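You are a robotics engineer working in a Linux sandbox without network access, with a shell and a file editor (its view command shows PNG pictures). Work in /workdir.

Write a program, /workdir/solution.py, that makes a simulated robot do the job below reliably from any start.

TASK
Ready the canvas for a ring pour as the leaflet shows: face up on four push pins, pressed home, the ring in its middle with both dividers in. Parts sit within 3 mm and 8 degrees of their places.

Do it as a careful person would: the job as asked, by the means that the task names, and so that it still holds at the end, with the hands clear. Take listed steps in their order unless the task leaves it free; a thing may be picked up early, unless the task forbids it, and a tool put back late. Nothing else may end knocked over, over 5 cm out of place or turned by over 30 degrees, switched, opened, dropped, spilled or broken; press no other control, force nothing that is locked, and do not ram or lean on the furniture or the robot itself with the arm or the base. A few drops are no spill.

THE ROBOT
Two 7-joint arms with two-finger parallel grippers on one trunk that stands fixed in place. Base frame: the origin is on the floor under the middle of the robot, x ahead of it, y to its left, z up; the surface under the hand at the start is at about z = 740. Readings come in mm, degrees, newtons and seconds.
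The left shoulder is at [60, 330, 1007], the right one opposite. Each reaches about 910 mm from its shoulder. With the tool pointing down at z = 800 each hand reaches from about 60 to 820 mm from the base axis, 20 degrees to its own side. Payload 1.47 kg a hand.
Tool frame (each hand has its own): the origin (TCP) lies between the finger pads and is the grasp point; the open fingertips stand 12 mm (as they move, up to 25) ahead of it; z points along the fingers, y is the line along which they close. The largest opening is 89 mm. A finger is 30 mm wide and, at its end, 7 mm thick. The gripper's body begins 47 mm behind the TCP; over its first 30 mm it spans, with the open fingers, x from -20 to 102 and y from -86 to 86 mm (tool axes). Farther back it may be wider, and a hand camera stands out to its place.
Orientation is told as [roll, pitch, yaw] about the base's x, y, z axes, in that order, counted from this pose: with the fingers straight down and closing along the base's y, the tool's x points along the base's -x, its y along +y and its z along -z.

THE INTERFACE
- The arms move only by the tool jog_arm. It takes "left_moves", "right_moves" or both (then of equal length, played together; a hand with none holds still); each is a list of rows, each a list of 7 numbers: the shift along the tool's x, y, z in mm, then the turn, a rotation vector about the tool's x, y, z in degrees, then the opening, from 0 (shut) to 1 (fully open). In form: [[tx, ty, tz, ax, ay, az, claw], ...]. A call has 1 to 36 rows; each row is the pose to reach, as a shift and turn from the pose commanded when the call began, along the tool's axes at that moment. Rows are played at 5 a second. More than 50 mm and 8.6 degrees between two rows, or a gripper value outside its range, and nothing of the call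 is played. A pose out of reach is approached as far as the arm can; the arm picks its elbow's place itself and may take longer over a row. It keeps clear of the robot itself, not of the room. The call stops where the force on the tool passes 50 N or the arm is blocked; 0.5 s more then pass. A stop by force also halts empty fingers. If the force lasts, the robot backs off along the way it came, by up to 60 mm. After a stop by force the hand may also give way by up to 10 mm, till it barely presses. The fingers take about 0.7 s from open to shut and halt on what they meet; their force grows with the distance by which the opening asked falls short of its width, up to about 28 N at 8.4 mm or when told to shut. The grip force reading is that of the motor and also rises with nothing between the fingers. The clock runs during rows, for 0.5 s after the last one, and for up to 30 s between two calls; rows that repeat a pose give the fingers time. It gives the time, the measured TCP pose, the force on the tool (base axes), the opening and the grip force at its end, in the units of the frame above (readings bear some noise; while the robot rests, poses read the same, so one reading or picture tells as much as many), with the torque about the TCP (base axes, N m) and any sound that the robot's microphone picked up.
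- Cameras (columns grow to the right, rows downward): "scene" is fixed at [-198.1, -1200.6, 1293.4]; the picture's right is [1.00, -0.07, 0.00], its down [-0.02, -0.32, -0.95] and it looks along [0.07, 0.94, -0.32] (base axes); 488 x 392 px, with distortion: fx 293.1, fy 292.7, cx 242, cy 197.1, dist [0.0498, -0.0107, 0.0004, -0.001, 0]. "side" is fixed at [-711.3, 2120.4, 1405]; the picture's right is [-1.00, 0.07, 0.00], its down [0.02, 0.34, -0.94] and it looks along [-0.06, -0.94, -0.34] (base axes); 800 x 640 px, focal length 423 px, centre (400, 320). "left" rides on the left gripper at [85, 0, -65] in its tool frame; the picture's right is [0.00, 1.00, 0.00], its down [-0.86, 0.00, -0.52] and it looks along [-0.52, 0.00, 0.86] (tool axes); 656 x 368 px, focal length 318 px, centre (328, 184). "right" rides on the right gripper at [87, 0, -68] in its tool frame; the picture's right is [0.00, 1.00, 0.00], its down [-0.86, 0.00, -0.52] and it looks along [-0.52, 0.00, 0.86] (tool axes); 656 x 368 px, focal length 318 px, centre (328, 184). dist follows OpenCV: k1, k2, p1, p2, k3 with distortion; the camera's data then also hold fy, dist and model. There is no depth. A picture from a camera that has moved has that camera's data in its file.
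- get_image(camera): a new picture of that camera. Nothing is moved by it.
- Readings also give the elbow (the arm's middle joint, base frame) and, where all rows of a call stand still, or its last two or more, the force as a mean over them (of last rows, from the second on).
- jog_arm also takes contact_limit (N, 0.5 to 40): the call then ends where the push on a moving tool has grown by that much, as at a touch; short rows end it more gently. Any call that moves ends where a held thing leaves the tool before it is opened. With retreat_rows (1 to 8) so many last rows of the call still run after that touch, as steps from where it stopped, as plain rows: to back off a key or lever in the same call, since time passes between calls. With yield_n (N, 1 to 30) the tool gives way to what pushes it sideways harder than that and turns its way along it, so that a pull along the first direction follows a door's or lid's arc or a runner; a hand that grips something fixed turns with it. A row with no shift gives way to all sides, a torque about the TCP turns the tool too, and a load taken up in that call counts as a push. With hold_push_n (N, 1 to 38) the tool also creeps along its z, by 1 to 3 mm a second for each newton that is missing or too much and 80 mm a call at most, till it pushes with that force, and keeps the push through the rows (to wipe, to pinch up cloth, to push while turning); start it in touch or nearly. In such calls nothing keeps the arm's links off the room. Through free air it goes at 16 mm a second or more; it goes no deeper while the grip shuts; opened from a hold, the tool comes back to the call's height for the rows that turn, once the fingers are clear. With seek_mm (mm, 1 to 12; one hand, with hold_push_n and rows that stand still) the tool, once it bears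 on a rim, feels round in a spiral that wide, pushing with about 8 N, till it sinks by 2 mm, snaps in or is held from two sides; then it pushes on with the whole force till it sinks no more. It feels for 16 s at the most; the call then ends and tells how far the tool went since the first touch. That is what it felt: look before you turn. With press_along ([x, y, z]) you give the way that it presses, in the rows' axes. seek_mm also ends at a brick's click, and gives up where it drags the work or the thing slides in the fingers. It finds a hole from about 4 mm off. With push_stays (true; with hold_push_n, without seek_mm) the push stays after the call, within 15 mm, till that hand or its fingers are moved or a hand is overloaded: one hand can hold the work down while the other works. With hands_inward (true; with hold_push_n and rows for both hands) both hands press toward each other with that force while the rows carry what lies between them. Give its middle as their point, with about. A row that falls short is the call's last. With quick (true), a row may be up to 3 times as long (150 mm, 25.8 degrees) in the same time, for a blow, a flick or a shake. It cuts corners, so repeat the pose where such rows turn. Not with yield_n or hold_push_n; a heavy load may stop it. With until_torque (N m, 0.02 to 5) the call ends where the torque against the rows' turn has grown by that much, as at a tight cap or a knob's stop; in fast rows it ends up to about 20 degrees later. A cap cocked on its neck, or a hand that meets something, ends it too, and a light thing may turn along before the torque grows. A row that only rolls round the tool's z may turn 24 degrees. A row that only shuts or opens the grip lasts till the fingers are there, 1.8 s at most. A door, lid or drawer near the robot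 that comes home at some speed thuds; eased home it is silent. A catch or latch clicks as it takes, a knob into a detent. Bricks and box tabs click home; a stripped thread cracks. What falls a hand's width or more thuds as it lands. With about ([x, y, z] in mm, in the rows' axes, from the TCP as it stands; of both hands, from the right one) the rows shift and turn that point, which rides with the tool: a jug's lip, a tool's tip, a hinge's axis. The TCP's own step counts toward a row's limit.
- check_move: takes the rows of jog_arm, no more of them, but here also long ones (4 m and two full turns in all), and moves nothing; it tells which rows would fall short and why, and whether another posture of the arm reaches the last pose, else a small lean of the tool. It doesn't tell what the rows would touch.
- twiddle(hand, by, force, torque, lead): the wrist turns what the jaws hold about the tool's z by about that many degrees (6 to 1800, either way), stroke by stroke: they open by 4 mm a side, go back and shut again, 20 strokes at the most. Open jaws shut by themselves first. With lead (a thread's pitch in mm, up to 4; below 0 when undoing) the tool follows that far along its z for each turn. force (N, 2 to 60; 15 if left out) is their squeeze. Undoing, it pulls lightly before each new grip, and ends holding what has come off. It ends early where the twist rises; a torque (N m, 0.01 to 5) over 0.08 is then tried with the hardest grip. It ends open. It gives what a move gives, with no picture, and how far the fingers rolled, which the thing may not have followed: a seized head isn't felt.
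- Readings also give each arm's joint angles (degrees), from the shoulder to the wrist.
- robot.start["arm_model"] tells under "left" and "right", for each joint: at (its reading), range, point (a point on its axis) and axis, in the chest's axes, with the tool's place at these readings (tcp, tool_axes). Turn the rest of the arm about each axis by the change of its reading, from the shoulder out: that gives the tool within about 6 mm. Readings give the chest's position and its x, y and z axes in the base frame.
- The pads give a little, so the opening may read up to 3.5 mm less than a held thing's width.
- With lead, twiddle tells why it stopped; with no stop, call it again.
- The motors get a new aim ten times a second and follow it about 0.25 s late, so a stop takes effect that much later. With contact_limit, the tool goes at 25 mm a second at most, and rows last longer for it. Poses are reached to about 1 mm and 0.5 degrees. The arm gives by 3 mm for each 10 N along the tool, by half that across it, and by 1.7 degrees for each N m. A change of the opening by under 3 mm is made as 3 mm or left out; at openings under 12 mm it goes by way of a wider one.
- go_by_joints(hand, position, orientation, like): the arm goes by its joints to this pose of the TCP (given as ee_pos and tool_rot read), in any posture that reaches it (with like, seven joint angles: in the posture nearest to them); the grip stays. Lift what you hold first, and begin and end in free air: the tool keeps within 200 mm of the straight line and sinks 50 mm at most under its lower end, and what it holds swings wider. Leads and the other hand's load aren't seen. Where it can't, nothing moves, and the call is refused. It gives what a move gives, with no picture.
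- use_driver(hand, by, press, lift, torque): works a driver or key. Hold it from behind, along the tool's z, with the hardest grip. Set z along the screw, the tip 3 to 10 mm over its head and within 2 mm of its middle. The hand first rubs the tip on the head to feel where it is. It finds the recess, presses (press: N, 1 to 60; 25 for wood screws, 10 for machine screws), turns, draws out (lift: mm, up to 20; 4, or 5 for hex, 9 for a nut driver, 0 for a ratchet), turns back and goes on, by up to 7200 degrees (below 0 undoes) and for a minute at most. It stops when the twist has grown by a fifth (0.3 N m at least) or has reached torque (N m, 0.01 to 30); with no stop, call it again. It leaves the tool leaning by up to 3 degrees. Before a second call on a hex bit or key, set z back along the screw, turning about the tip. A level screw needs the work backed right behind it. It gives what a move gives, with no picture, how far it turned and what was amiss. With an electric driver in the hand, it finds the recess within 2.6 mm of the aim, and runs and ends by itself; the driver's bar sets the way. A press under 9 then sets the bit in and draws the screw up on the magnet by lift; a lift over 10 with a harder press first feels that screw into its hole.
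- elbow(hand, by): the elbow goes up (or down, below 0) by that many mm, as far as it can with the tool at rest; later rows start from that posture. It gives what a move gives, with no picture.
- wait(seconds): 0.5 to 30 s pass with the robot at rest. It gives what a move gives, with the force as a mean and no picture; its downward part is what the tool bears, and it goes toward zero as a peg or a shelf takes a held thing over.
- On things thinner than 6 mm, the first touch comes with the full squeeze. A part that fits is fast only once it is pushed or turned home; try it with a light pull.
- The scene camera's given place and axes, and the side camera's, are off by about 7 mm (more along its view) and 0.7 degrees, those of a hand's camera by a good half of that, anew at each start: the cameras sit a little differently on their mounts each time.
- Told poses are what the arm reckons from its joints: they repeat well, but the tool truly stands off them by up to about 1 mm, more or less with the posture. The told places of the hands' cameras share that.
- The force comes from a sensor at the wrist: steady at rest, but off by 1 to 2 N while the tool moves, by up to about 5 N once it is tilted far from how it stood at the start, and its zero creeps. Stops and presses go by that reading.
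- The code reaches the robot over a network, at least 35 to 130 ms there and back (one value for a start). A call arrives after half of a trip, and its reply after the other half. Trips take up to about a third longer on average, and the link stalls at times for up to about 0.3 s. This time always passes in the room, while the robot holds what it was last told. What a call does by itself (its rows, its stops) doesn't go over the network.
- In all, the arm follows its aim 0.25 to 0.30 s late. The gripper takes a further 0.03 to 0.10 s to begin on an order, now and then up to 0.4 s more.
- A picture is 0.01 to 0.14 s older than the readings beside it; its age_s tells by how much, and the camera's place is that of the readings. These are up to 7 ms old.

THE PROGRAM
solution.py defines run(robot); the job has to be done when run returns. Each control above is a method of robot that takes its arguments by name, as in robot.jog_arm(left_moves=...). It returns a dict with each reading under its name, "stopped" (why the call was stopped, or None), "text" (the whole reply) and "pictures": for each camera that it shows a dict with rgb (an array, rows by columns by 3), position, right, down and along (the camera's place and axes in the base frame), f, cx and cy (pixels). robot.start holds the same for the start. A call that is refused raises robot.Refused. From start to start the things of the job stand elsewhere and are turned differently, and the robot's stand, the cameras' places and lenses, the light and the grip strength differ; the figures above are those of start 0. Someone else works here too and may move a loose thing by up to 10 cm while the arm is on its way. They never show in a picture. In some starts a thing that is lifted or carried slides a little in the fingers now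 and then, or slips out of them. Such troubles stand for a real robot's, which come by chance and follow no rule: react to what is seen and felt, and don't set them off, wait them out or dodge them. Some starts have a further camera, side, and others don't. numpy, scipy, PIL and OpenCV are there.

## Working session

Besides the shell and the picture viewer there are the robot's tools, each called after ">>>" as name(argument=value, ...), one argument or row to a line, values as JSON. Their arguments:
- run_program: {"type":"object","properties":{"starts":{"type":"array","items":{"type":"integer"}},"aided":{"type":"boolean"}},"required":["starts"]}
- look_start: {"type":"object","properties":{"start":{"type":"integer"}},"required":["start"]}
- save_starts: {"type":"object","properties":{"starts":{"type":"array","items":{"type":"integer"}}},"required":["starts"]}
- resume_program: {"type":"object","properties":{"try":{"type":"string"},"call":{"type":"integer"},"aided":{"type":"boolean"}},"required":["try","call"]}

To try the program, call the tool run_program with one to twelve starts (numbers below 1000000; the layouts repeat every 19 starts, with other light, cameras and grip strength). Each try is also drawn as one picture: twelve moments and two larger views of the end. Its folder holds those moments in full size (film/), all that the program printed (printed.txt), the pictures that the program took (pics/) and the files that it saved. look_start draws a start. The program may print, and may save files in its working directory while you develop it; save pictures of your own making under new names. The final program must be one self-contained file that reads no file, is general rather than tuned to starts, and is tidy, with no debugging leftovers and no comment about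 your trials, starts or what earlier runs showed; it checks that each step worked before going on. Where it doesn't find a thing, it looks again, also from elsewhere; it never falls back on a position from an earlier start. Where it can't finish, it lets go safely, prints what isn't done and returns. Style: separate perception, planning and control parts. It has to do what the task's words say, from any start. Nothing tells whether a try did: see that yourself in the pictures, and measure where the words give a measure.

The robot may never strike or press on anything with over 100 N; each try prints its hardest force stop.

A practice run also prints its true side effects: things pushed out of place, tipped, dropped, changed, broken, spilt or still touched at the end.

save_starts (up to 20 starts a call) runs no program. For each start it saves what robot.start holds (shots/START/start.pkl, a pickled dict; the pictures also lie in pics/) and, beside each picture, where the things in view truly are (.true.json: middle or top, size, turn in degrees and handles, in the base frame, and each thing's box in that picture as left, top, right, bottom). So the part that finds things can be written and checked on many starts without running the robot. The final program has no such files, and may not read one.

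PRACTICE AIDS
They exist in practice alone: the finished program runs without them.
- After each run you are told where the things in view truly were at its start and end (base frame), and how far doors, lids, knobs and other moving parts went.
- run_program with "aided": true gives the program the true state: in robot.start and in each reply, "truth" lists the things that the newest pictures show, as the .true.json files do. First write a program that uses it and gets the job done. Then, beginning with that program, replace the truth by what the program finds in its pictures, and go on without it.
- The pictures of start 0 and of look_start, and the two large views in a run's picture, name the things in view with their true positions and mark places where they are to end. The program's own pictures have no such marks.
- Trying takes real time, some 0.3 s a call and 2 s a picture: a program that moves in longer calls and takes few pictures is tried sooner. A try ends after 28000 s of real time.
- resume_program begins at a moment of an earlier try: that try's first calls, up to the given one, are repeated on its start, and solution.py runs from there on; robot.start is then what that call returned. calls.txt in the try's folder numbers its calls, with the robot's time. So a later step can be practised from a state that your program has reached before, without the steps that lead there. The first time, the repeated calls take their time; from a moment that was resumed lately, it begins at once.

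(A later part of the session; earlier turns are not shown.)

```bash
cd /workdir && cat src/d_parts.py
```

```text
# ======================================================================================
# Perception: pins, ring and dividers
# ======================================================================================

class Body:
    """A rigid part with a pose. Its kinds tell their shape (hulls, outline) and their colour."""

    def __init__(self, centre, axes):
        self.centre, self.axes = np.array(centre, float), axes
        self.support = 0.0    # how much of its outline the last fit found

    def placed(self, centre, axes=None):
        other = copy.copy(self)
        other.centre, other.axes = np.array(centre, float), self.axes if axes is None else axes
        return other

    def carried(self, old, new):
        """The part after the pose that it is fixed in has gone from old to new."""
        spin = new[1] @ old[1].T
        return self.placed(new[0] + spin @ (self.centre - old[0]), spin @ self.axes)

    def world(self, points):
        return self.centre + np.asarray(points) @ self.axes.T

    def circle(self, radius, height, count):
        angles = np.linspace(0, 2 * np.pi, count, endpoint=False)
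        return self.world(np.column_stack([radius * np.cos(angles), radius * np.sin(angles), np.full(count, height)]))

    @property
    def middle(self):
        points = np.concatenate(self.hulls())
        return (points.min(0) + points.max(0)) / 2

    def edges(self, view, reach):
        """The points of the outline that no finger covers or backs, and the edges found for them."""
        points, tangents, outwards = self.outline(view.position)
        found, normals, good = find_edges(view, -self.colour(view), points, tangents, outwards, reach, 0.05)
        found = colour_step(view, found, normals)
        free = ~view.on_finger(np.where(good[:, None], found, view.project(points)) + 2.5 * normals)
        return points[free], found[free], normals[free], good[free]

    def fit(self, views, reaches=(5, 3, 2, 2), firm=()):
        """The part fitted to its outline in the views. firm: the shifts (0-2) and turns (3-5) that are known."""
        weights = np.array([2.0 if k in firm else 0.04 for k in range(6)])
        x = np.zeros(6)

        def moved(x):
            return self.placed(self.world(x[:3]), self.axes @ Rotation.from_rotvec(x[3:], degrees=True).as_matrix())

        for reach in reaches:
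            begin = moved(x)
            edges = [begin.edges(view, reach) for view in views]

            def misfit(x):
                trial = moved(x)
                return np.concatenate([
                    edge_misfit(view, trial.world((points - begin.centre) @ begin.axes), found, normals)[good]
                    for view, (points, found, normals, good) in zip(views, edges)])

            def cost(x):
                errors = misfit(x)
                return np.r_[np.sign(errors) * 0.7 * np.sqrt(np.log1p((errors / 0.7) ** 2)), weights * x]

            x = least_squares(cost, x, max_nfev=15).x
        fitted = moved(x)
        looked = max(20 * len(views), sum(len(edge[3]) for edge in edges))
        fitted.support = np.sum(np.exp(-(misfit(x) / 0.8) ** 2)) / looked
        return fitted

    def match(self, view, reach, colour=None):
        """Slides the part across the view by up to reach mm, onto its colour. Gives (score, part)."""
        colour = self.colour(view) if colour is None else colour
        middle = self.middle
        spot, scale = view.project(middle), view.scale(middle)
        size = min(int(1.2 * np.abs(view.project(np.concatenate(self.hulls())) - spot).max()) + 4, 200)
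        reach, corner = int(reach * scale) + 1, np.round(np.clip(spot, -3000, 3000)).astype(int) - size
        body = view.cover(self.hulls(), (2 * size + 1,) * 2, corner).astype(np.float32)
        halo = cv2.dilate(body, np.ones((2 * (size // 8) + 3,) * 2)) - body
        shift = np.float32([[1, 0, reach - corner[0]], [0, 1, reach - corner[1]]])
        window = cv2.warpAffine(colour.astype(np.float32), shift, (2 * (size + reach) + 1,) * 2)
        score = cv2.matchTemplate(window, (body - 0.7 * halo) / max(body.sum(), 1), cv2.TM_CCORR)
        i, j = np.unravel_index(np.argmax(score), score.shape)
        found = view.position + view.rays(spot + [j - reach, i - reach]) * view.focal / scale
        return float(score[i, j]), self.placed(self.centre + found - middle)

    def triangulate(self, views, reach, firm=()):
        """The pose of the part, which is within reach of this one, from two or more views."""
        middles = [self.match(view, reach)[1].middle for view in views]
        found = self.placed(self.centre - self.middle + meeting_point([view.position for view in views], middles, self.middle))
        return max((guess.fit(views, firm=firm) for guess in (self, found)), key=lambda part: part.support)


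class Pin(Body):
    """A push pin, from the middle of its wide flange; its z is the way that the needle points."""

    ON_FLOOR = (0, 4)

    @classmethod
    def lying(cls, middle, yaw, floor):
        flange = middle - (PIN_HEAD + PIN_SEAT) / 2 * heading(yaw)
        return cls(at_height(flange, floor + PIN_RADIUS), frame(heading(yaw) + 0.08 * EZ, EZ))

    @classmethod
    def seated(cls, hole):
        return cls(hole + PIN_SEAT * EZ, frame(-EZ, EX))

    @property
    def axis(self):
        return self.axes[:, 2]

    @property
    def middle(self):
        return self.along((PIN_HEAD + PIN_SEAT) / 2)

    def along(self, distance):
        return self.centre + distance * self.axis

    def hulls(self):
        rims = [self.circle(radius, height, 20) for height, radius in PIN_PROFILE]
        return [np.concatenate(pair) for pair in zip(rims, rims[1:])]

    def surface(self):
        return np.concatenate(self.hulls() + [[self.along(h) for h in np.linspace(PIN_SEAT, PIN_TIP, 5)]])

    def outline(self, eye):
        """Points of the body's outline as seen from eye, with tangents and outward directions."""
        spokes = self.circle(1.0, 0.0, 40) - self.centre
        points, tangents, cores = [], [], []
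        for k, core in ((0, 0), (1, 0), (4, 4), (5, 4)):
            points.append(self.along(PIN_PROFILE[k, 0]) + PIN_PROFILE[k, 1] * spokes)
            tangents.append(np.cross(self.axis, spokes))
            cores.append(np.tile(self.along(PIN_PROFILE[core:core + 2, 0].mean()), (len(spokes), 1)))
        beside = unit(np.cross(self.axis, self.centre - eye))
        for k, count in ((0, 2), (2, 7), (4, 2)):
            for h in np.linspace(PIN_PROFILE[k, 0], PIN_PROFILE[k + 1, 0], count + 2)[1:-1]:
                points.append(self.along(h) + np.interp(h, *PIN_PROFILE.T) * np.array([beside, -beside]))
                tangents.append([self.axis] * 2)
                cores.append([self.along(h)] * 2)
        points, tangents, cores = (np.concatenate(part) for part in (points, tangents, cores))
        rays = (points - eye) / np.linalg.norm(points - eye, axis=1, keepdims=True)
        outwards = np.cross(rays, tangents)
        strength = np.linalg.norm(outwards, axis=1)
        outwards *= (np.sign(np.sum(outwards * (points - cores), 1)) / (strength + 1e-9))[:, None]
        probes = (points + 0.15 * outwards - self.centre)[:, None] + rays[:, None] * np.arange(-28, 28, 0.4)[:, None]
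        heights = probes @ self.axis
        radii = np.sqrt(np.maximum(np.sum(probes ** 2, -1) - heights ** 2, 0))
        free = ~np.any(radii < np.interp(heights, *PIN_PROFILE.T, left=-1, right=-1), axis=1) & (strength > 0.4)
        return points[free], tangents[free], outwards[free]

    @staticmethod
    def colour(view):
        return np.clip((view.red + 0.6 * view.blue - 0.02) / 0.45, 0, 1)


class Ring(Body):
    """The pouring ring, from the middle of its top; its z is up and its x points at a groove."""

    UPRIGHT = (3, 4)

    @classmethod
    def standing(cls, place, floor, yaw=0.0):
        return cls(at_height(place, floor + RING_HEIGHT), turn(EZ, yaw))

    def hulls(self):
        return [np.concatenate([self.circle(RING_RADIUS, height, 24) for height in (0, -RING_HEIGHT)])]

    def surface(self):
        return np.concatenate([self.circle(RING_RADIUS, height, 48) for height in np.linspace(0, -RING_HEIGHT, 5)])

    def outline(self, eye):
        outwards = self.circle(1.0, 0.0, 60) - self.centre
        points = self.centre + RING_RADIUS * outwards
        near = np.sum((eye - points) * outwards, 1) > 0
        points[near] -= RING_HEIGHT * self.axes[:, 2]
        return points, np.cross(self.axes[:, 2], outwards), outwards

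    def edges(self, view, reach):
        """On the white canvas, its outline; on the board, where that is faint, the inner edge of its lit rim."""
        if self.centre[2] > BOARD_Z + RING_HEIGHT + CANVAS_HEIGHT + 10:
            return super().edges(view, reach)
        outwards = self.circle(1.0, 0.0, 60) - self.centre
        points = self.centre + RING_BORE * outwards
        return points, *find_edges(view, np.log(view.grey + 8), points, np.cross(self.axes[:, 2], outwards), outwards, reach, 0.03)

    @staticmethod
    def colour(view):
        shade = np.log((cv2.GaussianBlur(view.grey, (0, 0), 0.7) + 8) / (np.percentile(view.grey, 70) + 8))
        return np.clip(-0.3 - 1.6 * shade, 0, 1) * (np.abs(view.red) < 0.3)

    def groove_yaw(self, views):
        """The bearing of a groove; the ribs to each side of the grooves show as bright lines."""
        yaws = np.arange(-45, 45, 0.5)
        ribs = np.array([[r, side * RIB_HALF, 0.0] for r in np.linspace(*RIB_SPAN, 6) for side in (-1, 1)])
        ribs = np.concatenate([ribs @ turn(EZ, 90 * k).T for k in range(4)])
        points = self.centre + np.array([ribs @ turn(EZ, yaw).T for yaw in yaws])
        score = np.zeros(len(yaws))
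        for view in views:
            shade = np.log(view.grey + 8)
            ridges = cv2.GaussianBlur(shade, (0, 0), 0.7) - cv2.GaussianBlur(shade, (0, 0), 2.0)
            score += np.clip(sample(ridges, view.project(points)), -0.1, 0.1).mean(1)
        return yaws[np.argmax(score)]


class Divider(Body):
    """A divider, from the middle of its top edge; its x runs along that edge and its z down the plate."""

    def __init__(self, name, centre, axes, bare=DIVIDER_HEIGHT):
        super().__init__(centre, axes)
        self.name, self.bare = name, bare    # bare: how far down from its top it can be seen

    @property
    def face(self):
        """The direction of its upper face."""
        return self.axes[:, 1] * np.sign(self.axes[2, 1] + 1e-9)

    def hulls(self):
        return [self.world([[x, y, z] for x in (-DIVIDER_HALF, DIVIDER_HALF) for y in (-1, 1) for z in (0, self.bare)])]

    def surface(self):
        return self.world([[x, 0, z] for x in np.linspace(-DIVIDER_HALF, DIVIDER_HALF, 14) for z in np.linspace(0, self.bare, 9)])

    def agreement(self, views, patches):
        """How well the plate covers just the patches of its colour, from 0 to 1."""
        covers = [view.cover(self.hulls(), patch.shape) > 0 for view, patch in zip(views, patches)]
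        return (sum(np.sum(cover & patch) for cover, patch in zip(covers, patches))
                / max(sum(np.sum(cover | patch) for cover, patch in zip(covers, patches)), 1))

    def right_way_up(self, views):
        """The plate with its top at the proper end: the pink one's slot comes from the top, the teal one's from below."""
        def slot(depths):
            lines = self.world([[[x, 0, z] for z in depths] for x in (-6, -1, 0, 1, 6)])
            shades = np.array([sample(self.colour(view), view.project(lines)).mean(1) for view in views])
            return np.sum(shades[:, [0, 4]].mean(1) - shades[:, 1:4].min(1))

        log("slot", slot(np.arange(3.0, 26)), slot(np.arange(35.0, 58)))
        if (slot(np.arange(3.0, 26)) > slot(np.arange(35.0, 58))) == (self.name == "pink"):
            return self
        return self.placed(self.world([0, 0, DIVIDER_HEIGHT]), self.axes @ turn(EY, 180))

    def outline(self, eye):
        across = [x for x in np.linspace(-DIVIDER_HALF + 3, DIVIDER_HALF - 3, 16) if abs(x) > 6]
        down = np.arange(2.0, self.bare - 5, 2.5)
        rows = [([x, 0, 0], -EZ) for x in across]
        rows += [([side * DIVIDER_HALF, 0, z], side * EX) for z in down for side in (-1, 1)]
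        if self.bare == DIVIDER_HEIGHT:
            rows += [([x, 0, DIVIDER_HEIGHT], EZ) for x in across]
        points, outwards = self.world([row[0] for row in rows]), np.array([row[1] for row in rows]) @ self.axes.T
        normal = self.axes[:, 1] * np.sign((eye - self.centre) @ self.axes[:, 1] + 1e-9)
        rim_shows = np.sum((eye - points) * outwards, 1) > 0
        return points + np.where(rim_shows[:, None], -normal, normal), np.cross(normal, outwards), outwards

    def colour(self, view):
        if self.name == "pink":
            return np.clip((view.red + view.blue - 0.15) / 0.35, 0, 1)
        return np.clip((-view.red - 0.5 * view.blue - 0.1) / 0.25, 0, 1)


def spot_pins(view, scene):
    """The middles of the pins in a view that aren't in the frame, roughly."""
    red, spots = Pin.colour(view), []
    count, labels = cv2.connectedComponents((red > 0.6).astype(np.uint8))
    pinkness = ndimage.mean(view.blue - 0.2 * view.red, labels, np.arange(count))
    red[pinkness[labels] > 0] = 0
    for part in [*scene.seated_pins(), *scene.dividers.values()]:
        red[cv2.dilate(view.cover(part.hulls(), red.shape), np.ones((5, 5))) > 0] = 0
    for _ in range(12):
        depth = cv2.distanceTransform((red > 0.6).astype(np.uint8), cv2.DIST_L2, 3)
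        if depth.max() < 2.5:
            break
        pixel = np.array(np.unravel_index(np.argmax(depth), depth.shape)[::-1], float)
        floor = scene.floor(view.on_level(pixel, BOARD_Z + PIN_RADIUS))
        middle = view.on_level(pixel, floor + PIN_RADIUS)
        score, pin = max((Pin.lying(middle, yaw, floor).match(view, 12, red) for yaw in range(0, 360, 30)),
                         key=lambda match: match[0])
        red[cv2.dilate(view.cover(pin.hulls(), red.shape), np.ones((3, 3))) > 0] = 0
        cv2.circle(red, tuple(int(v) for v in pixel), 2, 0, -1)
        if score > 0.55 and scene.board.within(middle, BOARD_HALF + 120):
            spots.append(view.on_level(view.project(pin.middle), floor + PIN_RADIUS))
    return spots


def measure_loose_pin(views, middle, floor):
    """The pose of the pin that the first view shows at about that place."""
    matches = sorted((Pin.lying(middle, yaw, floor).match(views[0], 6) for yaw in range(0, 360, 15)),
                     key=lambda match: -match[0])
    best = matches[0][1]
    other_way = next(pin for _, pin in matches if pin.axis @ best.axis < -0.7)
    guesses = [Pin.lying(views[0].on_level(views[0].project(pin.middle), floor + PIN_RADIUS), bearing(pin.axis), floor)
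               .fit(views[:1], (5, 3), Pin.ON_FLOOR) for pin in (best, other_way)]
    guesses += [Pin(at_height(middle, floor - PIN_HEAD), np.eye(3)), Pin.seated(at_height(middle, floor + 3))]
    return max((pin.triangulate(views, 10) for pin in guesses), key=lambda pin: pin.support)


def spot_ring(view, surface, half):
    """A ring that stands on a level surface of that half size, roughly, or None."""
    step, dark = 2.0, Ring.colour(view).astype(np.float32)
    dark[cv2.dilate(view.cover(view.fingers, dark.shape), np.ones((15, 15))) > 0] = 0
    plans = [view.plan(dark, surface.centre + rise * EZ, np.max(half) + 40, step) for rise in (RING_HEIGHT, 23, 3)]
    footprint, places = np.min([plan for plan, _ in plans], axis=0), plans[0][1][20:-20, 20:-20]
    radius = step * np.hypot(*np.mgrid[-20:21, -20:21])
    wall, halo = (radius > 20) & (radius < RING_RADIUS - 1), (radius > RING_RADIUS + 3) & (radius < 40)
    score = cv2.matchTemplate(footprint, np.float32(wall / wall.sum() - halo / halo.sum()), cv2.TM_CCORR)
    score[np.any(np.abs(surface.local(places)[..., :2]) > half, axis=-1)] = 0
    i, j = np.unravel_index(np.argmax(score), score.shape)
    ring = Ring.standing(places[i, j], surface.centre[2]).fit([view], (4, 2), firm=(2, *Ring.UPRIGHT, 5))
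    log("spot ring", score[i, j], ring.support, ring.centre)
    return ring if score[i, j] > 0.3 and score[i, j] + ring.support > 0.85 else None


def divider_patch(view, name, board):
    """The pixels that show a divider on or beside the board."""
    colour = Divider(name, board.centre, board.axes).colour(view)
    count, labels, stats, middles = cv2.connectedComponentsWithStats((colour > 0.6).astype(np.uint8))
    places = view.on_level(middles, BOARD_Z + 30)
    areas = stats[:, cv2.CC_STAT_AREA] * (ndimage.mean(view.blue - 0.2 * view.red, labels, np.arange(count)) > 0)
    areas[0] = 0
    areas *= np.all(np.abs(board.local(places)[:, :2]) < BOARD_HALF + [8, 50], axis=1) & (areas > 25)
    return ((areas > 0) & (gap(places, places[np.argmax(areas)]) < 60))[labels]


def patch_place(view, patch, z):
    return view.on_level(np.argwhere(patch).mean(0)[::-1], z)


def standing_divider(view, name, board, patch):
    """The divider that the patch would show if it stood in its stand, roughly."""
    bare, top = DIVIDER_HEIGHT - STAND_HEIGHT, BOARD_Z + DIVIDER_HEIGHT
    plate = Divider(name, at_height(patch_place(view, patch, top - bare / 2), top), frame(-EZ, board.axes[:, 0]), bare)
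    plate.centre = view.on_level(view.project(plate.match(view, 15)[1].centre), top)
    return plate.fit([view], (4, 2), firm=(2, 3, 4))


def stray_divider(views, patches, name, middle):
    """The pose of a divider that lies or leans anyhow, or stands with its lower part hidden, round that middle."""
    upright = np.array([frame(-EZ, heading(yaw)) for yaw in range(0, 180, 6)])
    anyhow = np.array([turn(heading(way), lean) @ frame(heading(yaw), heading(yaw + 90)) for yaw in range(0, 180, 10)
                       for lean in range(0, 91, 15) for way in np.linspace(0, 360, lean // 4 + 1, endpoint=False)])
    shades, guesses = [cv2.GaussianBlur(np.float32(patch), (0, 0), 2.0) for patch in patches], []
    for bare, turns, count in ((DIVIDER_HEIGHT, anyhow, 5), (40.0, upright, 1), (20.0, upright, 1)):
        rim = np.array([[x, 0, z] for x in (-1, -0.4, 0.4, 1) for z in (-1, -0.4, 0.4, 1) if 1 in (abs(x), abs(z))])
        points = middle + np.concatenate([rim * ([DIVIDER_HALF, 0, bare / 2] + margin * np.ones(3))
                                          for margin in (-3, 3)]) @ turns.transpose(0, 2, 1)
        score = sum(sample(shade, view.project(points)) for view, shade in zip(views, shades)) @ np.repeat([1, -1], len(rim))
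        guesses += [Divider(name, middle - bare / 2 * turns[k][:, 2], turns[k], bare) for k in np.argsort(-score)[:count]]
    fits = [guess.fit(views, (9, 6, 3, 2)) for guess in guesses]
    for fit in fits: log("  stray", fit.bare, fit.middle, fit.axes[:, 1], fit.axes[:, 2], round(fit.support, 2), round(fit.agreement(views, patches), 2))
    plate = max(fits, key=lambda fit: fit.support + fit.agreement(views, patches))
    return plate.right_way_up(views) if plate.bare == DIVIDER_HEIGHT else plate


def spot_fitted(views, name, ring, canvas):
    """The divider of that name if the views show it right down in its own grooves, else None."""
    top, yaws = ring.centre + (DIVIDER_TOP - RING_HEIGHT) * EZ, canvas.yaw + DIVIDER_TURNS[name] + np.arange(-15, 15.1, 0.5)
    plate = Divider(name, top, frame(-EZ, EX), DIVIDER_TOP - RING_HEIGHT)
    along = np.array([x for x in np.linspace(-22, 22, 12) if abs(x) > 7])
    edges = top - 0.5 * EZ + along[:, None] * np.array([heading(yaw) for yaw in yaws])[:, None]
    score = np.min([sample(plate.colour(view), view.project(edges)).mean(1) for view in views], axis=0)
    plate.axes = frame(-EZ, heading(np.average(yaws, weights=np.maximum(score - 0.5 * score.max(), 0) + 1e-9)))
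    fitted = plate.fit(views, (6, 3, 2), firm=(0, 1, 3, 4, 5))
    log("shown", name, score.max(), score[[0, -1]], bearing(plate.axes[:, 0]), fitted.support, fitted.centre - top)
    shown = score.max() > max(0.5, 1.3 * score[[0, -1]].max())
    return plate if shown and fitted.support > 0.08 and abs(fitted.centre[2] - top[2]) < 4.0 else None


class Scene:
    """What is known of the things on the board."""

    CORNERS = ((1, 1), (-1, 1), (1, -1), (-1, -1))

    def __init__(self, canvas, block):
        self.canvas, self.block = canvas, block
        self.board = Square(block.point(0, -BLOCK_ON_BOARD, -BLOCK_HEIGHT), canvas.yaw)
        self.home = Square(at_height(canvas.centre, BOARD_Z), canvas.yaw)
        self.face_up = False
        self.filled = []     # the corners of the frame that have their pin
        self.loose = []      # the other pins
        self.ring = None
        self.dividers = {}   # those that aren't in the ring
        self.fitted = []     # the names of those in the ring
        self.stands = []
        self.checked = False    # whether the ring on the canvas has been seen since anything went wrong

    def hole(self, corner):
        return self.canvas.point(corner[0] * HOLE_HALF, corner[1] * HOLE_HALF)

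    def seated_pins(self):
        return [] if self.face_up else [Pin.seated(self.hole(corner)) for corner in self.filled]

    def divider_seat(self, name):
        """A divider as it stands in the ring's grooves."""
        yaw = self.canvas.yaw + DIVIDER_TURNS[name]
        yaw += wrap(bearing(self.ring.axes[:, 0]) - yaw, 90)
        return Divider(name, at_height(self.ring.centre, self.canvas.centre[2] + DIVIDER_TOP),
                       frame(-EZ, heading(yaw)), DIVIDER_TOP - RING_HEIGHT)

    def ring_is_centred(self, tolerance):
        """Whether the ring is within so many mm of the canvas's middle, and turned by under 2.5 times as many degrees."""
        log("ring error", self.canvas.local(self.ring.centre), wrap(bearing(self.ring.axes[:, 0]) - self.canvas.yaw, 90))
        return (gap(self.ring.centre, self.canvas.centre) < tolerance
                and abs(wrap(bearing(self.ring.axes[:, 0]) - self.canvas.yaw, 90)) < 2.5 * tolerance)

    def floor(self, place):
        """The level on which a thing lies at that place."""
        if self.canvas.within(place, WELL_HALF) and not self.face_up:
            return BOARD_Z + CLOTH
        for square, half in [(self.canvas, CANVAS_HALF), (self.block, BLOCK_HALF), (self.board, BOARD_HALF)]:
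            if square.within(place, half):
                return square.centre[2]
        return TABLE_Z

    def obstacles(self, but=()):
        """Points on all that a hand may hit; the space beyond the board, where the leaflet leans, counts too."""
        y, z = np.meshgrid(np.arange(-400, 401, 12.0), np.arange(0, 271, 12.0))
        beyond = np.stack([BOARD_HALF[0] + 12 + 0.45 * z, y, z], -1).reshape(-1, 3)
        clouds = [self.board.centre + beyond @ self.board.axes.T, self.block.top(BLOCK_HALF)]
        clouds += [stand.top(STAND_HALF) for stand in self.stands]
        if self.canvas not in but:
            clouds.append(self.canvas.top(CANVAS_HALF, -1.0 if self.face_up else WELL_HALF - 3))
            clouds += [pin.surface() for pin in self.seated_pins()]
        parts = [*self.loose, *self.dividers.values(), self.ring]
        if self.ring is not None and self.ring not in but:
            parts += [self.divider_seat(name) for name in self.fitted]
        return np.concatenate(clouds + [part.surface() for part in parts if part is not None and part not in but])
```

```bash
cd /workdir && cat src/c_vision.py
```

```text
# ======================================================================================
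# Perception: cameras
# ======================================================================================

class Mount:
    """How a hand camera truly sits, as a correction to what the robot tells of it."""

    SPREAD = np.array([4.0, 4.0, 6.0, 0.6, 0.6, 0.6, 0.01])

    def __init__(self):
        self.error = np.zeros(7)    # shift, turn (degrees), relative focal length
        self.gains = np.ones(3, np.float32)    # white balance


class View:
    """A picture, with its camera's place and the corners of the gripper's parts that stand before it."""

    def __init__(self, picture, mount, offset=0.0, fingers=()):
        rgb = np.asarray(picture["rgb"])
        self.focal, self.centre = float(picture["f"]), np.array([picture["cx"], picture["cy"]], float)
        if picture.get("dist") is not None:
            lens = np.array([[self.focal, 0, self.centre[0]], [0, picture.get("fy", self.focal), self.centre[1]], [0, 0, 1]])
            ideal = lens.copy()
            ideal[1, 1] = self.focal
            rgb = cv2.undistort(rgb, lens, np.asarray(picture["dist"], float), None, ideal)
        self.rgb = rgb.astype(np.float32)
        self.told_position = np.array(picture["position"], float) - offset
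        self.told_axes = Rotation.from_matrix(
            np.column_stack([picture["right"], picture["down"], picture["along"]])).as_matrix()
        self.grey = self.rgb.mean(axis=2)
        shades = np.log(cv2.GaussianBlur(self.rgb, (0, 0), 0.7) * mount.gains + 8)
        self.red, self.blue = shades[..., 0] - shades[..., 1], shades[..., 2] - shades[..., 1]    # each against green
        self.mount, self.fingers = mount, fingers

    def camera(self):
        error = self.mount.error
        axes = self.told_axes @ Rotation.from_rotvec(error[3:6], degrees=True).as_matrix()
        return self.told_position + self.told_axes @ error[:3], axes, self.focal * (1 + error[6])

    @property
    def position(self):
        return self.camera()[0]

    def project(self, points):
        position, axes, focal = self.camera()
        local = (np.asarray(points) - position) @ axes
        return self.centre - 0.5 + focal * local[..., :2] / np.maximum(local[..., 2:], 1.0)

    def scale(self, point):
        """Pixels to a mm at that place."""
        return self.focal / np.linalg.norm(point - self.position)

    def rays(self, pixels):
        _, axes, focal = self.camera()
        flat = (np.asarray(pixels, float) - self.centre + 0.5) / focal
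        rays = np.concatenate([flat, np.ones_like(flat[..., :1])], -1) @ axes.T
        return rays / np.linalg.norm(rays, axis=-1, keepdims=True)

    def on_level(self, pixels, z):
        rays, position = self.rays(pixels), self.position
        return position + rays * (z - position[2]) / np.minimum(rays[..., 2:], -1e-3)

    def holds(self, pixels, border=3):
        height, width = self.rgb.shape[:2]
        return ((pixels[..., 0] > border) & (pixels[..., 0] < width - 1 - border)
                & (pixels[..., 1] > border) & (pixels[..., 1] < height - 1 - border))

    def plan(self, image, centre, reach, step, fill=0.0):
        """The image as a square map of the level through centre: rows along x, columns along y."""
        ticks = np.arange(-reach, reach + step / 2, step)
        grid = np.stack(np.meshgrid(ticks, ticks, [0.0], indexing="ij"), -1)[:, :, 0] + centre
        pixels = self.project(grid).astype(np.float32)
        return cv2.remap(image, pixels[..., 0], pixels[..., 1], cv2.INTER_LINEAR, borderValue=fill), grid

    def colours(self, pixels):
        return np.stack([sample(self.rgb[..., c], pixels) for c in range(3)], -1)

    def cover(self, hulls, shape, origin=(0, 0)):
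        """The pixels that convex solids cover."""
        mask = np.zeros(shape, np.uint8)
        for hull in hulls:
            corners = np.round(np.clip(self.project(hull) - origin, -3000, 3000) * 8).astype(np.int32)
            cv2.fillConvexPoly(mask, cv2.convexHull(corners), 1, shift=3)
        return mask

    def on_finger(self, pixels):
        """Whether pixels are as dark as the grippers' fingers."""
        return sample(self.grey, pixels) < 0.33 * np.median(self.grey)


def sample(image, pixels):
    return ndimage.map_coordinates(image, [pixels[..., 1], pixels[..., 0]], order=1, mode="nearest")


def find_edges(view, image, points, tangents, outwards, reach, least):
    """Where the image rises most steeply, going outwards across a model's edge.

    Gives the pixels, the edge's normals in the picture, and which of the points have such a rise.
    """
    pixels = view.project(points)
    along = view.project(points + 0.1 * tangents) - pixels
    along /= np.linalg.norm(along, axis=1, keepdims=True) + 1e-9
    normals = along[:, ::-1] * [1, -1]
    normals *= np.sign(np.sum(normals * (view.project(points + 0.1 * outwards) - pixels), 1))[:, None]
    steps = np.arange(-reach - 3, reach + 3.01, 0.25)
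    spots = (pixels[:, None, None] + normals[:, None, None] * steps[:, None, None]
             + along[:, None, None] * np.arange(-1.5, 1.6, 1.0)[:, None])
    slope = 4 * ndimage.gaussian_filter1d(sample(image, spots).mean(2), 3.0, axis=1, order=1, mode="nearest")
    peak = 12 + np.argmax(slope[:, 12:-12], axis=1)
    before, top, after = (slope[np.arange(len(peak)), peak + k] for k in (-1, 0, 1))
    offset = steps[peak] + 0.125 * np.clip((after - before) / np.maximum(2 * top - before - after, 1e-9), -1, 1)
    found = pixels + normals * offset[:, None]
    return found, normals, (top > least) & (top >= before) & (top >= after) & view.holds(found)


def colour_step(view, found, normals):
    """Moves edge pixels to where the colour is half way between that of the two sides."""
    steps = np.arange(-2.5, 2.51, 0.25)
    colours = view.colours(found[:, None] + normals[:, None] * steps[:, None])
    change = colours[:, -1] - colours[:, 0]
    share = np.sum((colours - colours[:, :1]) * change[:, None], -1) / (np.sum(change ** 2, -1)[:, None] + 1e-6)
    return found + normals * (2.625 - 0.25 * np.clip(share, 0, 1).sum(1))[:, None]


def edge_misfit(view, points, found, normals):
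    return np.sum((view.project(points) - found) * normals, axis=1)


# ======================================================================================
# Perception: the canvas
# ======================================================================================

class Square:
    """A level square: the middle of its top face, and its turn."""

    def __init__(self, centre, yaw):
        self.centre, self.yaw = np.array(centre, float), float(yaw)

    @property
    def axes(self):
        return turn(EZ, self.yaw)

    def moved(self, by):
        return Square(self.centre + by[:3], self.yaw + by[3])

    def point(self, x, y, z=0.0):
        return self.centre + self.axes @ [x, y, z]

    def local(self, points):
        return (np.asarray(points) - self.centre) @ self.axes

    def within(self, point, half):
        return bool(np.all(np.abs(self.local(point)[:2]) < half))

    def top(self, half, inner=-1.0):
        """Points all over a top face of that half size, leaving out a hole of the half size inner."""
        ticks = [np.linspace(-h, h, int(h / 2) + 2) for h in np.broadcast_to(half, 2)]
        grid = np.stack(np.meshgrid(*ticks, [0.0]), -1).reshape(-1, 3)
        return self.centre + grid[np.abs(grid).max(1) > inner] @ self.axes.T

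    def outline(self, half, count=18):
        """Points round a square of that half side, with their tangents and outward directions."""
        spots = np.linspace(-half + 8, half - 8, count)
        outwards = np.repeat([heading(self.yaw + 90 * k) for k in range(4)], count, axis=0)
        tangents = np.cross(EZ, outwards)
        return self.centre + half * outwards + np.tile(spots, 4)[:, None] * tangents, tangents, outwards


def match_square(view, image, z, zones, step=3.0):
    """The best match of a square pattern on a level. zones: (from, to, value) by distance from its middle."""
    middle = view.on_level(view.centre, z)
    plan, grid = view.plan(image, middle, 450, step, fill=float(np.median(image)))
    size = int(max(zone[1] for zone in zones) * 1.42 / step)
    ticks = np.arange(-size, size + 1) * step
    x, y = np.meshgrid(ticks, ticks, indexing="ij")
    best = (-1.0, None)
    for yaw in range(-45, 45, 3):
        c, s, _ = heading(yaw)
        distance = np.maximum(abs(x * c + y * s), abs(y * c - x * s))
        pattern, mask = np.zeros(x.shape, np.float32), np.zeros(x.shape, np.float32)
        for near, far, value in zones:
            zone = (distance >= near) & (distance < far)
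            pattern[zone], mask[zone] = value, 1
        pattern = (pattern - pattern[mask > 0].mean()) * mask
        total, squares = (cv2.matchTemplate(p, mask, cv2.TM_CCORR) for p in (plan, plan * plan))
        spread = np.maximum(squares - total * total / mask.sum(), 0) + mask.sum() * 0.03 ** 2
        score = cv2.matchTemplate(plan, pattern, cv2.TM_CCORR) / np.sqrt(spread * np.sum(pattern ** 2))
        i, j = np.unravel_index(np.argmax(score), score.shape)
        if score[i, j] > best[0]:
            best = (float(score[i, j]), Square(grid[i + size, j + size], yaw))
    return best


def spot_frame(view):
    """The face-down canvas, roughly: a wooden square between white cloth. Gives (score, square)."""
    return match_square(view, view.red - view.blue, BOARD_Z + CANVAS_HEIGHT,
                        [(0, WELL_HALF - 12, 0.0), (WELL_HALF + 2, WOOD_HALF - 2, 1.0), (WOOD_HALF + 2, 108, -0.1)])


def spot_face(view):
    """The face-up canvas, roughly: a plain white square on the blue board. Gives (score, square)."""
    shade = np.log(np.maximum(view.grey, np.percentile(view.grey, 40)) + 8)
    return match_square(view, shade, BOARD_Z + PIN_LENGTH + CANVAS_HEIGHT,
                        [(55, CANVAS_HALF - 3, 1.0), (CANVAS_HALF + 4, CANVAS_HALF + 18, 0.0)])


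def spot_block(view):
    """The wooden block on the blue board, roughly. Gives (score, square)."""
    return match_square(view, view.blue, BOARD_Z + BLOCK_HEIGHT,
                        [(0, BLOCK_HALF - 2, 0.0), (BLOCK_HALF + 6, BLOCK_HALF + 26, 1.0)])


def frame_edges(view, square, reach):
    """Where the wood of the frame meets the cloth that is folded over it."""
    points, tangents, outwards = square.outline(WOOD_HALF)
    found, normals, good = find_edges(view, np.log(view.rgb[..., 2] + 8), points, tangents, outwards, reach, 0.05)
    warmth, grey = view.red - view.blue, view.grey
    inner, outer = (view.project(points + d * outwards) - view.project(points) + found for d in (-4.0, 4.0))
    good &= (sample(warmth, inner) - sample(warmth, outer) > 0.15) & (sample(grey, inner) > 0.4 * sample(grey, outer))
    return square.local(points), found, normals, good


def edges_on_board(view, square, reach, half, height):
    """The outline of a box against the board: its far top edges and its near bottom edges."""
    points, tangents, outwards = square.outline(half)
    points[np.sum((view.position - points) * outwards, 1) > 0, 2] -= height
    blueness = view.blue - view.red
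    found, normals, good = find_edges(view, blueness, points, tangents, outwards, reach, 0.025)
    found = colour_step(view, found, normals)
    good &= (sample(blueness, found + 4 * normals) > 0.1) & ~view.on_finger(found - 3 * normals)
    return square.local(points), found, normals, good


def block_edges(view, square, reach):
    return edges_on_board(view, square, reach, BLOCK_HALF, BLOCK_HEIGHT)


def face_edges(view, square, reach):
    return edges_on_board(view, square, reach, CANVAS_HALF, CANVAS_HEIGHT)


def fit_square(views, square, edges_of, reaches=(7, 3), mounts=(), loose=(1, 1, 0, 1)):
    """Fits a square, and the given mounts with it, to its edges in the views. loose: which of x, y, z, yaw.

    Gives the square and the share of its outline that was seen where it should be.
    """
    for reach in reaches:
        edges = [edges_of(view, square, reach) for view in views]
        begin = square

        def misfit(x):
            for k, mount in enumerate(mounts):
                mount.error = x[4 + 7 * k:11 + 7 * k].copy()
            trial = begin.moved(x[:4] * loose)
            parts = [edge_misfit(view, trial.centre + points @ trial.axes.T, found, normals)[good]
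                     for view, (points, found, normals, good) in zip(views, edges)]
            parts += [mount.error / Mount.SPREAD for mount in mounts]
            return np.concatenate(parts + [0.02 * x[:4]])

        guess = np.concatenate([np.zeros(4)] + [mount.error for mount in mounts])
        scale = np.concatenate([np.ones(4)] + [Mount.SPREAD for _ in mounts])
        x = least_squares(misfit, guess, loss="soft_l1", f_scale=0.7, x_scale=scale).x
        errors = misfit(x)[:sum(edge[3].sum() for edge in edges)]
        square = begin.moved(x[:4] * loose)
    return square, np.sum(np.abs(errors) < 1.2) / sum(len(edge[3]) for edge in edges)


def white_balance(views, square):
    """The gains that make the cloth inside the frame white."""
    points = np.concatenate([square.outline(half)[0] for half in (20, 35, 50)]) - [0, 0, 16]
    colours = np.concatenate([view.colours(view.project(points)) for view in views])
    white = np.median(colours / colours.mean(axis=1, keepdims=True), axis=0)
    return (1 / white).astype(np.float32)
```

```bash
cd /workdir && cat t.sh tr.sh sm.py ck.sh ed.py x2.py; ls runs | tail -40; python sm.py 017 | cut -c1-220 | head -120
```

```text
#!/bin/bash
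./tr.sh $1 $2 $3 ${4:-230} | sed 's/ T \[[^]]*\]//; s/ q \[[^]]*\]//; s/lag  //; s/contact_limit/cl/; s/stopped in row/row/' | grep -v "  stray\|TRUTH push\|TRUTH leaflet\|TRUTH c.* work"
#!/bin/bash
# tr.sh run from to : trace between times ; without times only the log lines
f=$(ls -d runs/$1* | head -1)/trace.txt
if [ -z "$2" ]; then grep -v "^  \[" $f | cut -c1-220; else
awk -v a=$2 -v b=$3 '/^  \[/{t=substr($1,2)+0} t>=a&&t<=b' $f | grep -v "'rest'" | sed "s/the commanded pose now lies.*//; s/the force on the tool changed by as much as was asked/TOUCH/" | cut -c1-${4:-330}; fi
import sys,glob,re,numpy as np
def tr(l):
    m=re.match(r'\s+TRUTH (.*?) \[(.*?)\] (\S+) (\S+) \[(.*?)\]',l);return m[1],np.array(eval(m[2])),float(m[3]),float(m[4])
KEY={'Pin':'push pin','Body':'primed canvas','Ring':'pouring ring','pink':'pink divider','teal':'teal divider'}
for d in sorted(glob.glob(f'/workdir/runs/{sys.argv[1]}*'),key=lambda d:int(d.split('start')[-1])):
    L=open(d+'/trace.txt').read().split('\n');out=[];t=0;kind=None;home=None
    for i,l in enumerate(L):
        if l.startswith('  ['): t=float(l[3:l.index(']')])
        if l.startswith('CHAOS'): kind=l.split()[1]
        if l.startswith('MISS'):
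            s=f"{t:.0f} "
            if kind:
                s+='*'+kind
                if kind!='Pin':
                    T={a[0]:a for a in [tr(x) for x in L[i+1:i+16] if 'TRUTH' in x][::-1]};c=T.get('primed canvas');k=T.get(KEY[kind])
                    if k and c: s+=f" {(k[1]-(c[1]*[1,1,0] if kind!='Body' else 0)).astype(int).tolist()} y{k[2]:.0f} t{k[3]:.0f}".replace(', ',',')
            else: s+=l[5:].replace('the ','').replace('what ','')
            out.append(s);kind=None
        if l.startswith('NOT DONE'): out.append(l)
    res='no end'
    if 'END' in L:
        T={a[0]:a for a in map(tr,[x for x in L[L.index('END'):] if 'TRUTH' in x])}
        try:
            c,r,p,q=(T[KEY[k]] for k in ('Body','Ring','pink','teal'))
            w=lambda a:(a+45)%90-45
            res=f"ring {np.linalg.norm((r[1]-c[1])[:2]):.1f} {w(r[2]-c[2]):.0f} z {c[1][2]:.0f} {r[1][2]:.0f} {p[1][2]:.0f} {q[1][2]:.0f} tilt {c[3]:.0f} {r[3]:.0f} yaw {(p[2]-c[2])%180:.0f} {(q[2]-c[2])%180:.0f}"
        except KeyError as e: res='missing '+str(e)
    print(d.split('/')[-1],f'{t:.0f}s',res,'\n    '+' | '.join(out) if out else '')
#!/bin/bash
# ck.sh run name : call number of a checkpoint
d=$(ls -d runs/$1* | head -1); t=$(grep "CHECKPOINT $2 " $d/trace.txt | awk '{print $3}'); grep " $t s wait" $d/calls.txt
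def sub(f,a,b):
    f='/workdir/src/'+f+'.py'
    s=open(f).read(); assert s.count(a)==1,(f,s.count(a),a); open(f,'w').write(s.replace(a,b))
def between(f,a,b,new):
    """replace from the start of a up to (not including) b"""
    f='/workdir/src/'+f+'.py'
    s=open(f).read(); assert s.count(a)==1,(f,s.count(a),a); i=s.index(a); j=s.index(b,i+1) if b else len(s)
    open(f,'w').write(s[:i]+new+s[j:])
def run(robot):
    log(list(robot.start.keys()))
    try:
        s0=pickle.load(open('/workdir/shots/0/start.pkl','rb')); log('read ok')
        for k in ('arm_model','chest position','chest axes'): robot.start.setdefault(k,s0[k])
    except Exception as e: log('no read',e)
    arm=Arm(robot,'right'); arm.opening=0.0
    p0,r0=arm.pose
    for k in range(26):
        p,r=arm.pose
        aim=arm.aim[0]+at_height(p0-p,0)*0.8-[0,0,1.5]
        rot=Rotation.from_rotvec(0.8*rotvec(r0@r.T),degrees=True).as_matrix()@arm.aim[1]
        arm.play([(aim,rot)]*3)
        log('aim',aim-arm.position)
        if k%2: truth(robot,'pin','right')
        if arm.force[2]>40: break
004_start0
005_start0
005_start1
005_start11
005_start14
006_start0
007_start0
008_start0
009_start0
010_start0
011_start0
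012_start0
013_start1
013_start2
013_start3
013_start4
013_start5
013_start6
014_start10
014_start11
014_start12
014_start13
014_start14
014_start15
014_start16
014_start17
014_start18
014_start7
014_start8
014_start9
015_start8
016_start8
017_start19
017_start20
017_start21
017_start22
017_start23
017_start24
017_start25
017_start26
017_start19 1566s ring 1.0 -3 z 778 810 818 818 tilt 180 0 yaw 177 87 
    136 a pin has been moved | 287 *Pin | 473 *Pin | 791 *Body [420,-8,755] y-90 t0 | 845 *Body [419,45,755] y-90 t0 | 1011 *Ring [-127,-193,769] y59 t0 | 1158 *pink [38,-131,747] y1 t90 | 1214 fingers missed pink divide
017_start20 1951s ring 1.0 1 z 777 809 817 817 tilt 180 0 yaw 1 91 
    197 *Pin | 348 a pin has been moved | 641 *Pin | 797 *Body [456,74,813] y-105 t156 | 920 canvas doesn't lie flat in its place | 1037 canvas doesn't lie flat in its place | 1153 canvas doesn't lie flat in its place | 
017_start21 1182s ring 0.0 1 z 777 809 818 818 tilt 180 0 yaw 1 90 
    139 left hand held has slipped out | 298 *Pin | 708 *Body [468,99,755] y-90 t0 | 767 *Body [469,44,755] y-90 t0 | 901 *Ring [-101,-253,769] y95 t0
017_start22 1457s ring 0.0 0 z 778 810 818 818 tilt 180 0 yaw 0 90 
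    140 a pin has been moved | 299 *Pin | 509 *Pin | 828 *Body [450,52,847] y-79 t78 | 1041 right hand held has slipped out | 1098 *pink [24,-151,758] y2 t111 | 1256 *teal [51,-252,776] y1 t0 | 1311 *teal [50,-239,792] y
017_start23 1396s ring 1.0 -1 z 777 809 818 818 tilt 180 0 yaw 179 89 
    283 *Pin | 514 *Pin | 651 *Body [455,87,802] y-90 t28 | 687 *Body [453,94,755] y-90 t0 | 816 right hand held has slipped out | 855 ring has been moved | 906 *Ring [-143,-207,769] y-178 t0 | 960 *Ring [-105,-152,769] 
017_start24 2559s ring 1.0 -1 z 777 809 817 787 tilt 180 0 yaw 179 132 
    138 *Pin | 184 *Pin | 699 *Body [431,-12,846] y121 t103 | 777 canvas doesn't lie flat in its place | 850 canvas doesn't lie flat in its place | 922 canvas doesn't lie flat in its place | 995 canvas doesn't lie flat i
017_start25 870s ring 350.5 0 z 755 769 776 776 tilt 0 0 yaw 90 90 
    462 *Pin | 510 a finger came down on something | 549 a finger came down on something | 589 a finger came down on something | 628 a finger came down on something | 666 a pin has been moved | 709 a finger came down on 
017_start26 1225s ring 1.0 1 z 779 811 741 779 tilt 180 0 yaw 88 90 
    364 *Pin | 738 *Ring [-101,-145,769] y162 t0 | 840 *pink [46,-184,776] y0 t0 | 894 right hand held has slipped out | 953 *pink [27,-132,747] y0 t90 | 1009 fingers missed pink divider's edges | 1042 pink divider wasn'
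```

```bash
cd /workdir && ./t.sh 017_start19 1195 1216 260 | tail -22; echo; ./t.sh 016_start8 0 2000 260 | grep -n -B6 -A4 "w 4[89]\.\|w 5[01]\." | head -40
```

```text
  [1199.2] r n19  at [379.1, -440.9, 1059.1] [0.2, 10.3, -179.9] F [0.9, 0.1, -0.3] w 88.5 0.1 
  [1204.1] l n21  at [454.6, -147.6, 950.9] [-1.4, 0.3, 91.0] F [0.5, -0.2, 0.0] w 60.0 0.0 
  [1205.9] l n6  at [454.4, -147.8, 803.4] [-1.4, 0.3, 91.0] F [0.4, -0.3, 0.3] w 60.0 0.0 
  [1206.7] l n1  at [455.4, -148.5, 794.8] [-0.9, 0.3, 90.9] F [0.4, -0.4, 0.0] w 60.0 0.1 
  [1207.7] l n1  at [454.4, -146.4, 784.6] [-1.3, 0.3, 91.4] F [0.1, -0.3, 0.0] w 60.0 0.0 
  [1209.1] l n4 {'cl': 4.0} at [454.2, -148.6, 773.6] [-1.4, 0.3, 91.4] F [0.4, -0.1, 0.2] w 60.0 0.1 
  [1211.4] l n8 {'cl': 2.0} at [454.4, -148.4, 767.9] [-1.3, 0.2, 91.4] F [0.6, 0.0, 0.7] w 60.0 0.0 row 8 (left hand): TOUCH; 
  [1212.3] l n1  at [454.6, -148.3, 768.9] [-1.3, 0.3, 91.4] F [0.7, 0.1, -0.1] w 60.0 0.1 
  [1214.5] l n4  at [454.5, -149.6, 772.6] [-1.3, 0.4, 91.1] F [-0.9, -0.3, 5.8] w 0.0 21.2 
MISS the fingers missed the pink divider's edges

12-  [1010.4] l n4  at [419.1, -135.4, 842.8] [-0.2, 0.9, -90.4] F [-0.1, -0.2, 0.4] w 59.8 0.0 
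13-  [1011.2] l n1  at [419.9, -135.2, 833.9] [-0.2, 1.0, -90.4] F [-0.2, 0.4, 0.4] w 59.8 0.0 
14-  [1012.0] l n1  at [419.1, -134.9, 824.5] [-0.3, 1.1, -89.9] F [-0.2, -0.1, 0.5] w 59.8 0.0 
15-  [1013.5] l n4 {'cl': 4.0} at [419.2, -134.8, 812.6] [-0.4, 1.2, -89.9] F [-0.3, -0.1, 0.4] w 59.8 0.0 
16-  [1015.7] l n8 {'cl': 2.0} at [419.2, -135.2, 807.7] [-0.3, 1.1, -89.9] F [-0.2, 0.1, 0.6] w 59.8 0.0 row 7 (left hand): TOUCH; 
17-  [1016.5] l n1  at [419.0, -135.2, 808.6] [-0.3, 1.1, -89.9] F [-0.1, 0.0, 0.3] w 59.8 0.0 
18:  [1018.1] l n4  at [418.6, -134.9, 809.8] [-0.4, 1.2, -89.9] F [-0.3, 0.0, 0.4] w 50.7 27.9 
19:  [1019.5] l n4  at [419.1, -135.1, 819.2] [-0.4, 1.2, -89.9] F [-0.3, -0.1, 0.0] w 50.7 27.9 
20-carry 1 840.05 43.84564519871515
21:  [1021.2] l n5  at [418.6, -135.0, 863.5] [-0.4, 1.2, -89.9] F [-0.3, 0.1, 0.2] w 50.7 27.9 
22:  [1023.6] l n9  at [412.1, -23.3, 862.5] [0.0, -0.1, -90.0] F [-0.3, -0.2, 0.3] w 50.7 27.7 
23:  [1024.4] l n1  at [411.9, -23.2, 867.8] [-0.1, 0.0, -89.9] F [-0.3, 0.0, -0.1] w 50.7 28.4 
24:  [1026.8] l n9  at [412.0, -2.3, 867.8] [0.3, -45.1, -90.1] F [0.6, -0.3, -0.2] w 50.7 27.8 
25-  [1030.7] r n16  at [412.0, -77.2, 950.4] [-44.6, 0.3, 180.0] F [0.1, 0.1, 0.5] w 22.4 0.1 
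26-  [1031.7] r n2  at [412.5, -77.9, 913.1] [-44.7, 0.3, 179.9] F [-0.2, 0.0, 0.2] w 22.4 0.0 
27-held left [-37.     0.25  22.06] [ 1.   -0.    0.02] change [0.89 0.43 0.02] [-0.2  -0.78 -0.57] 0.55
28-  [1035.6] r n1  at [413.3, -68.7, 907.6] [-44.2, 0.0, -179.6] F [0.1, -0.3, 0.4] w 22.4 0.1 
```

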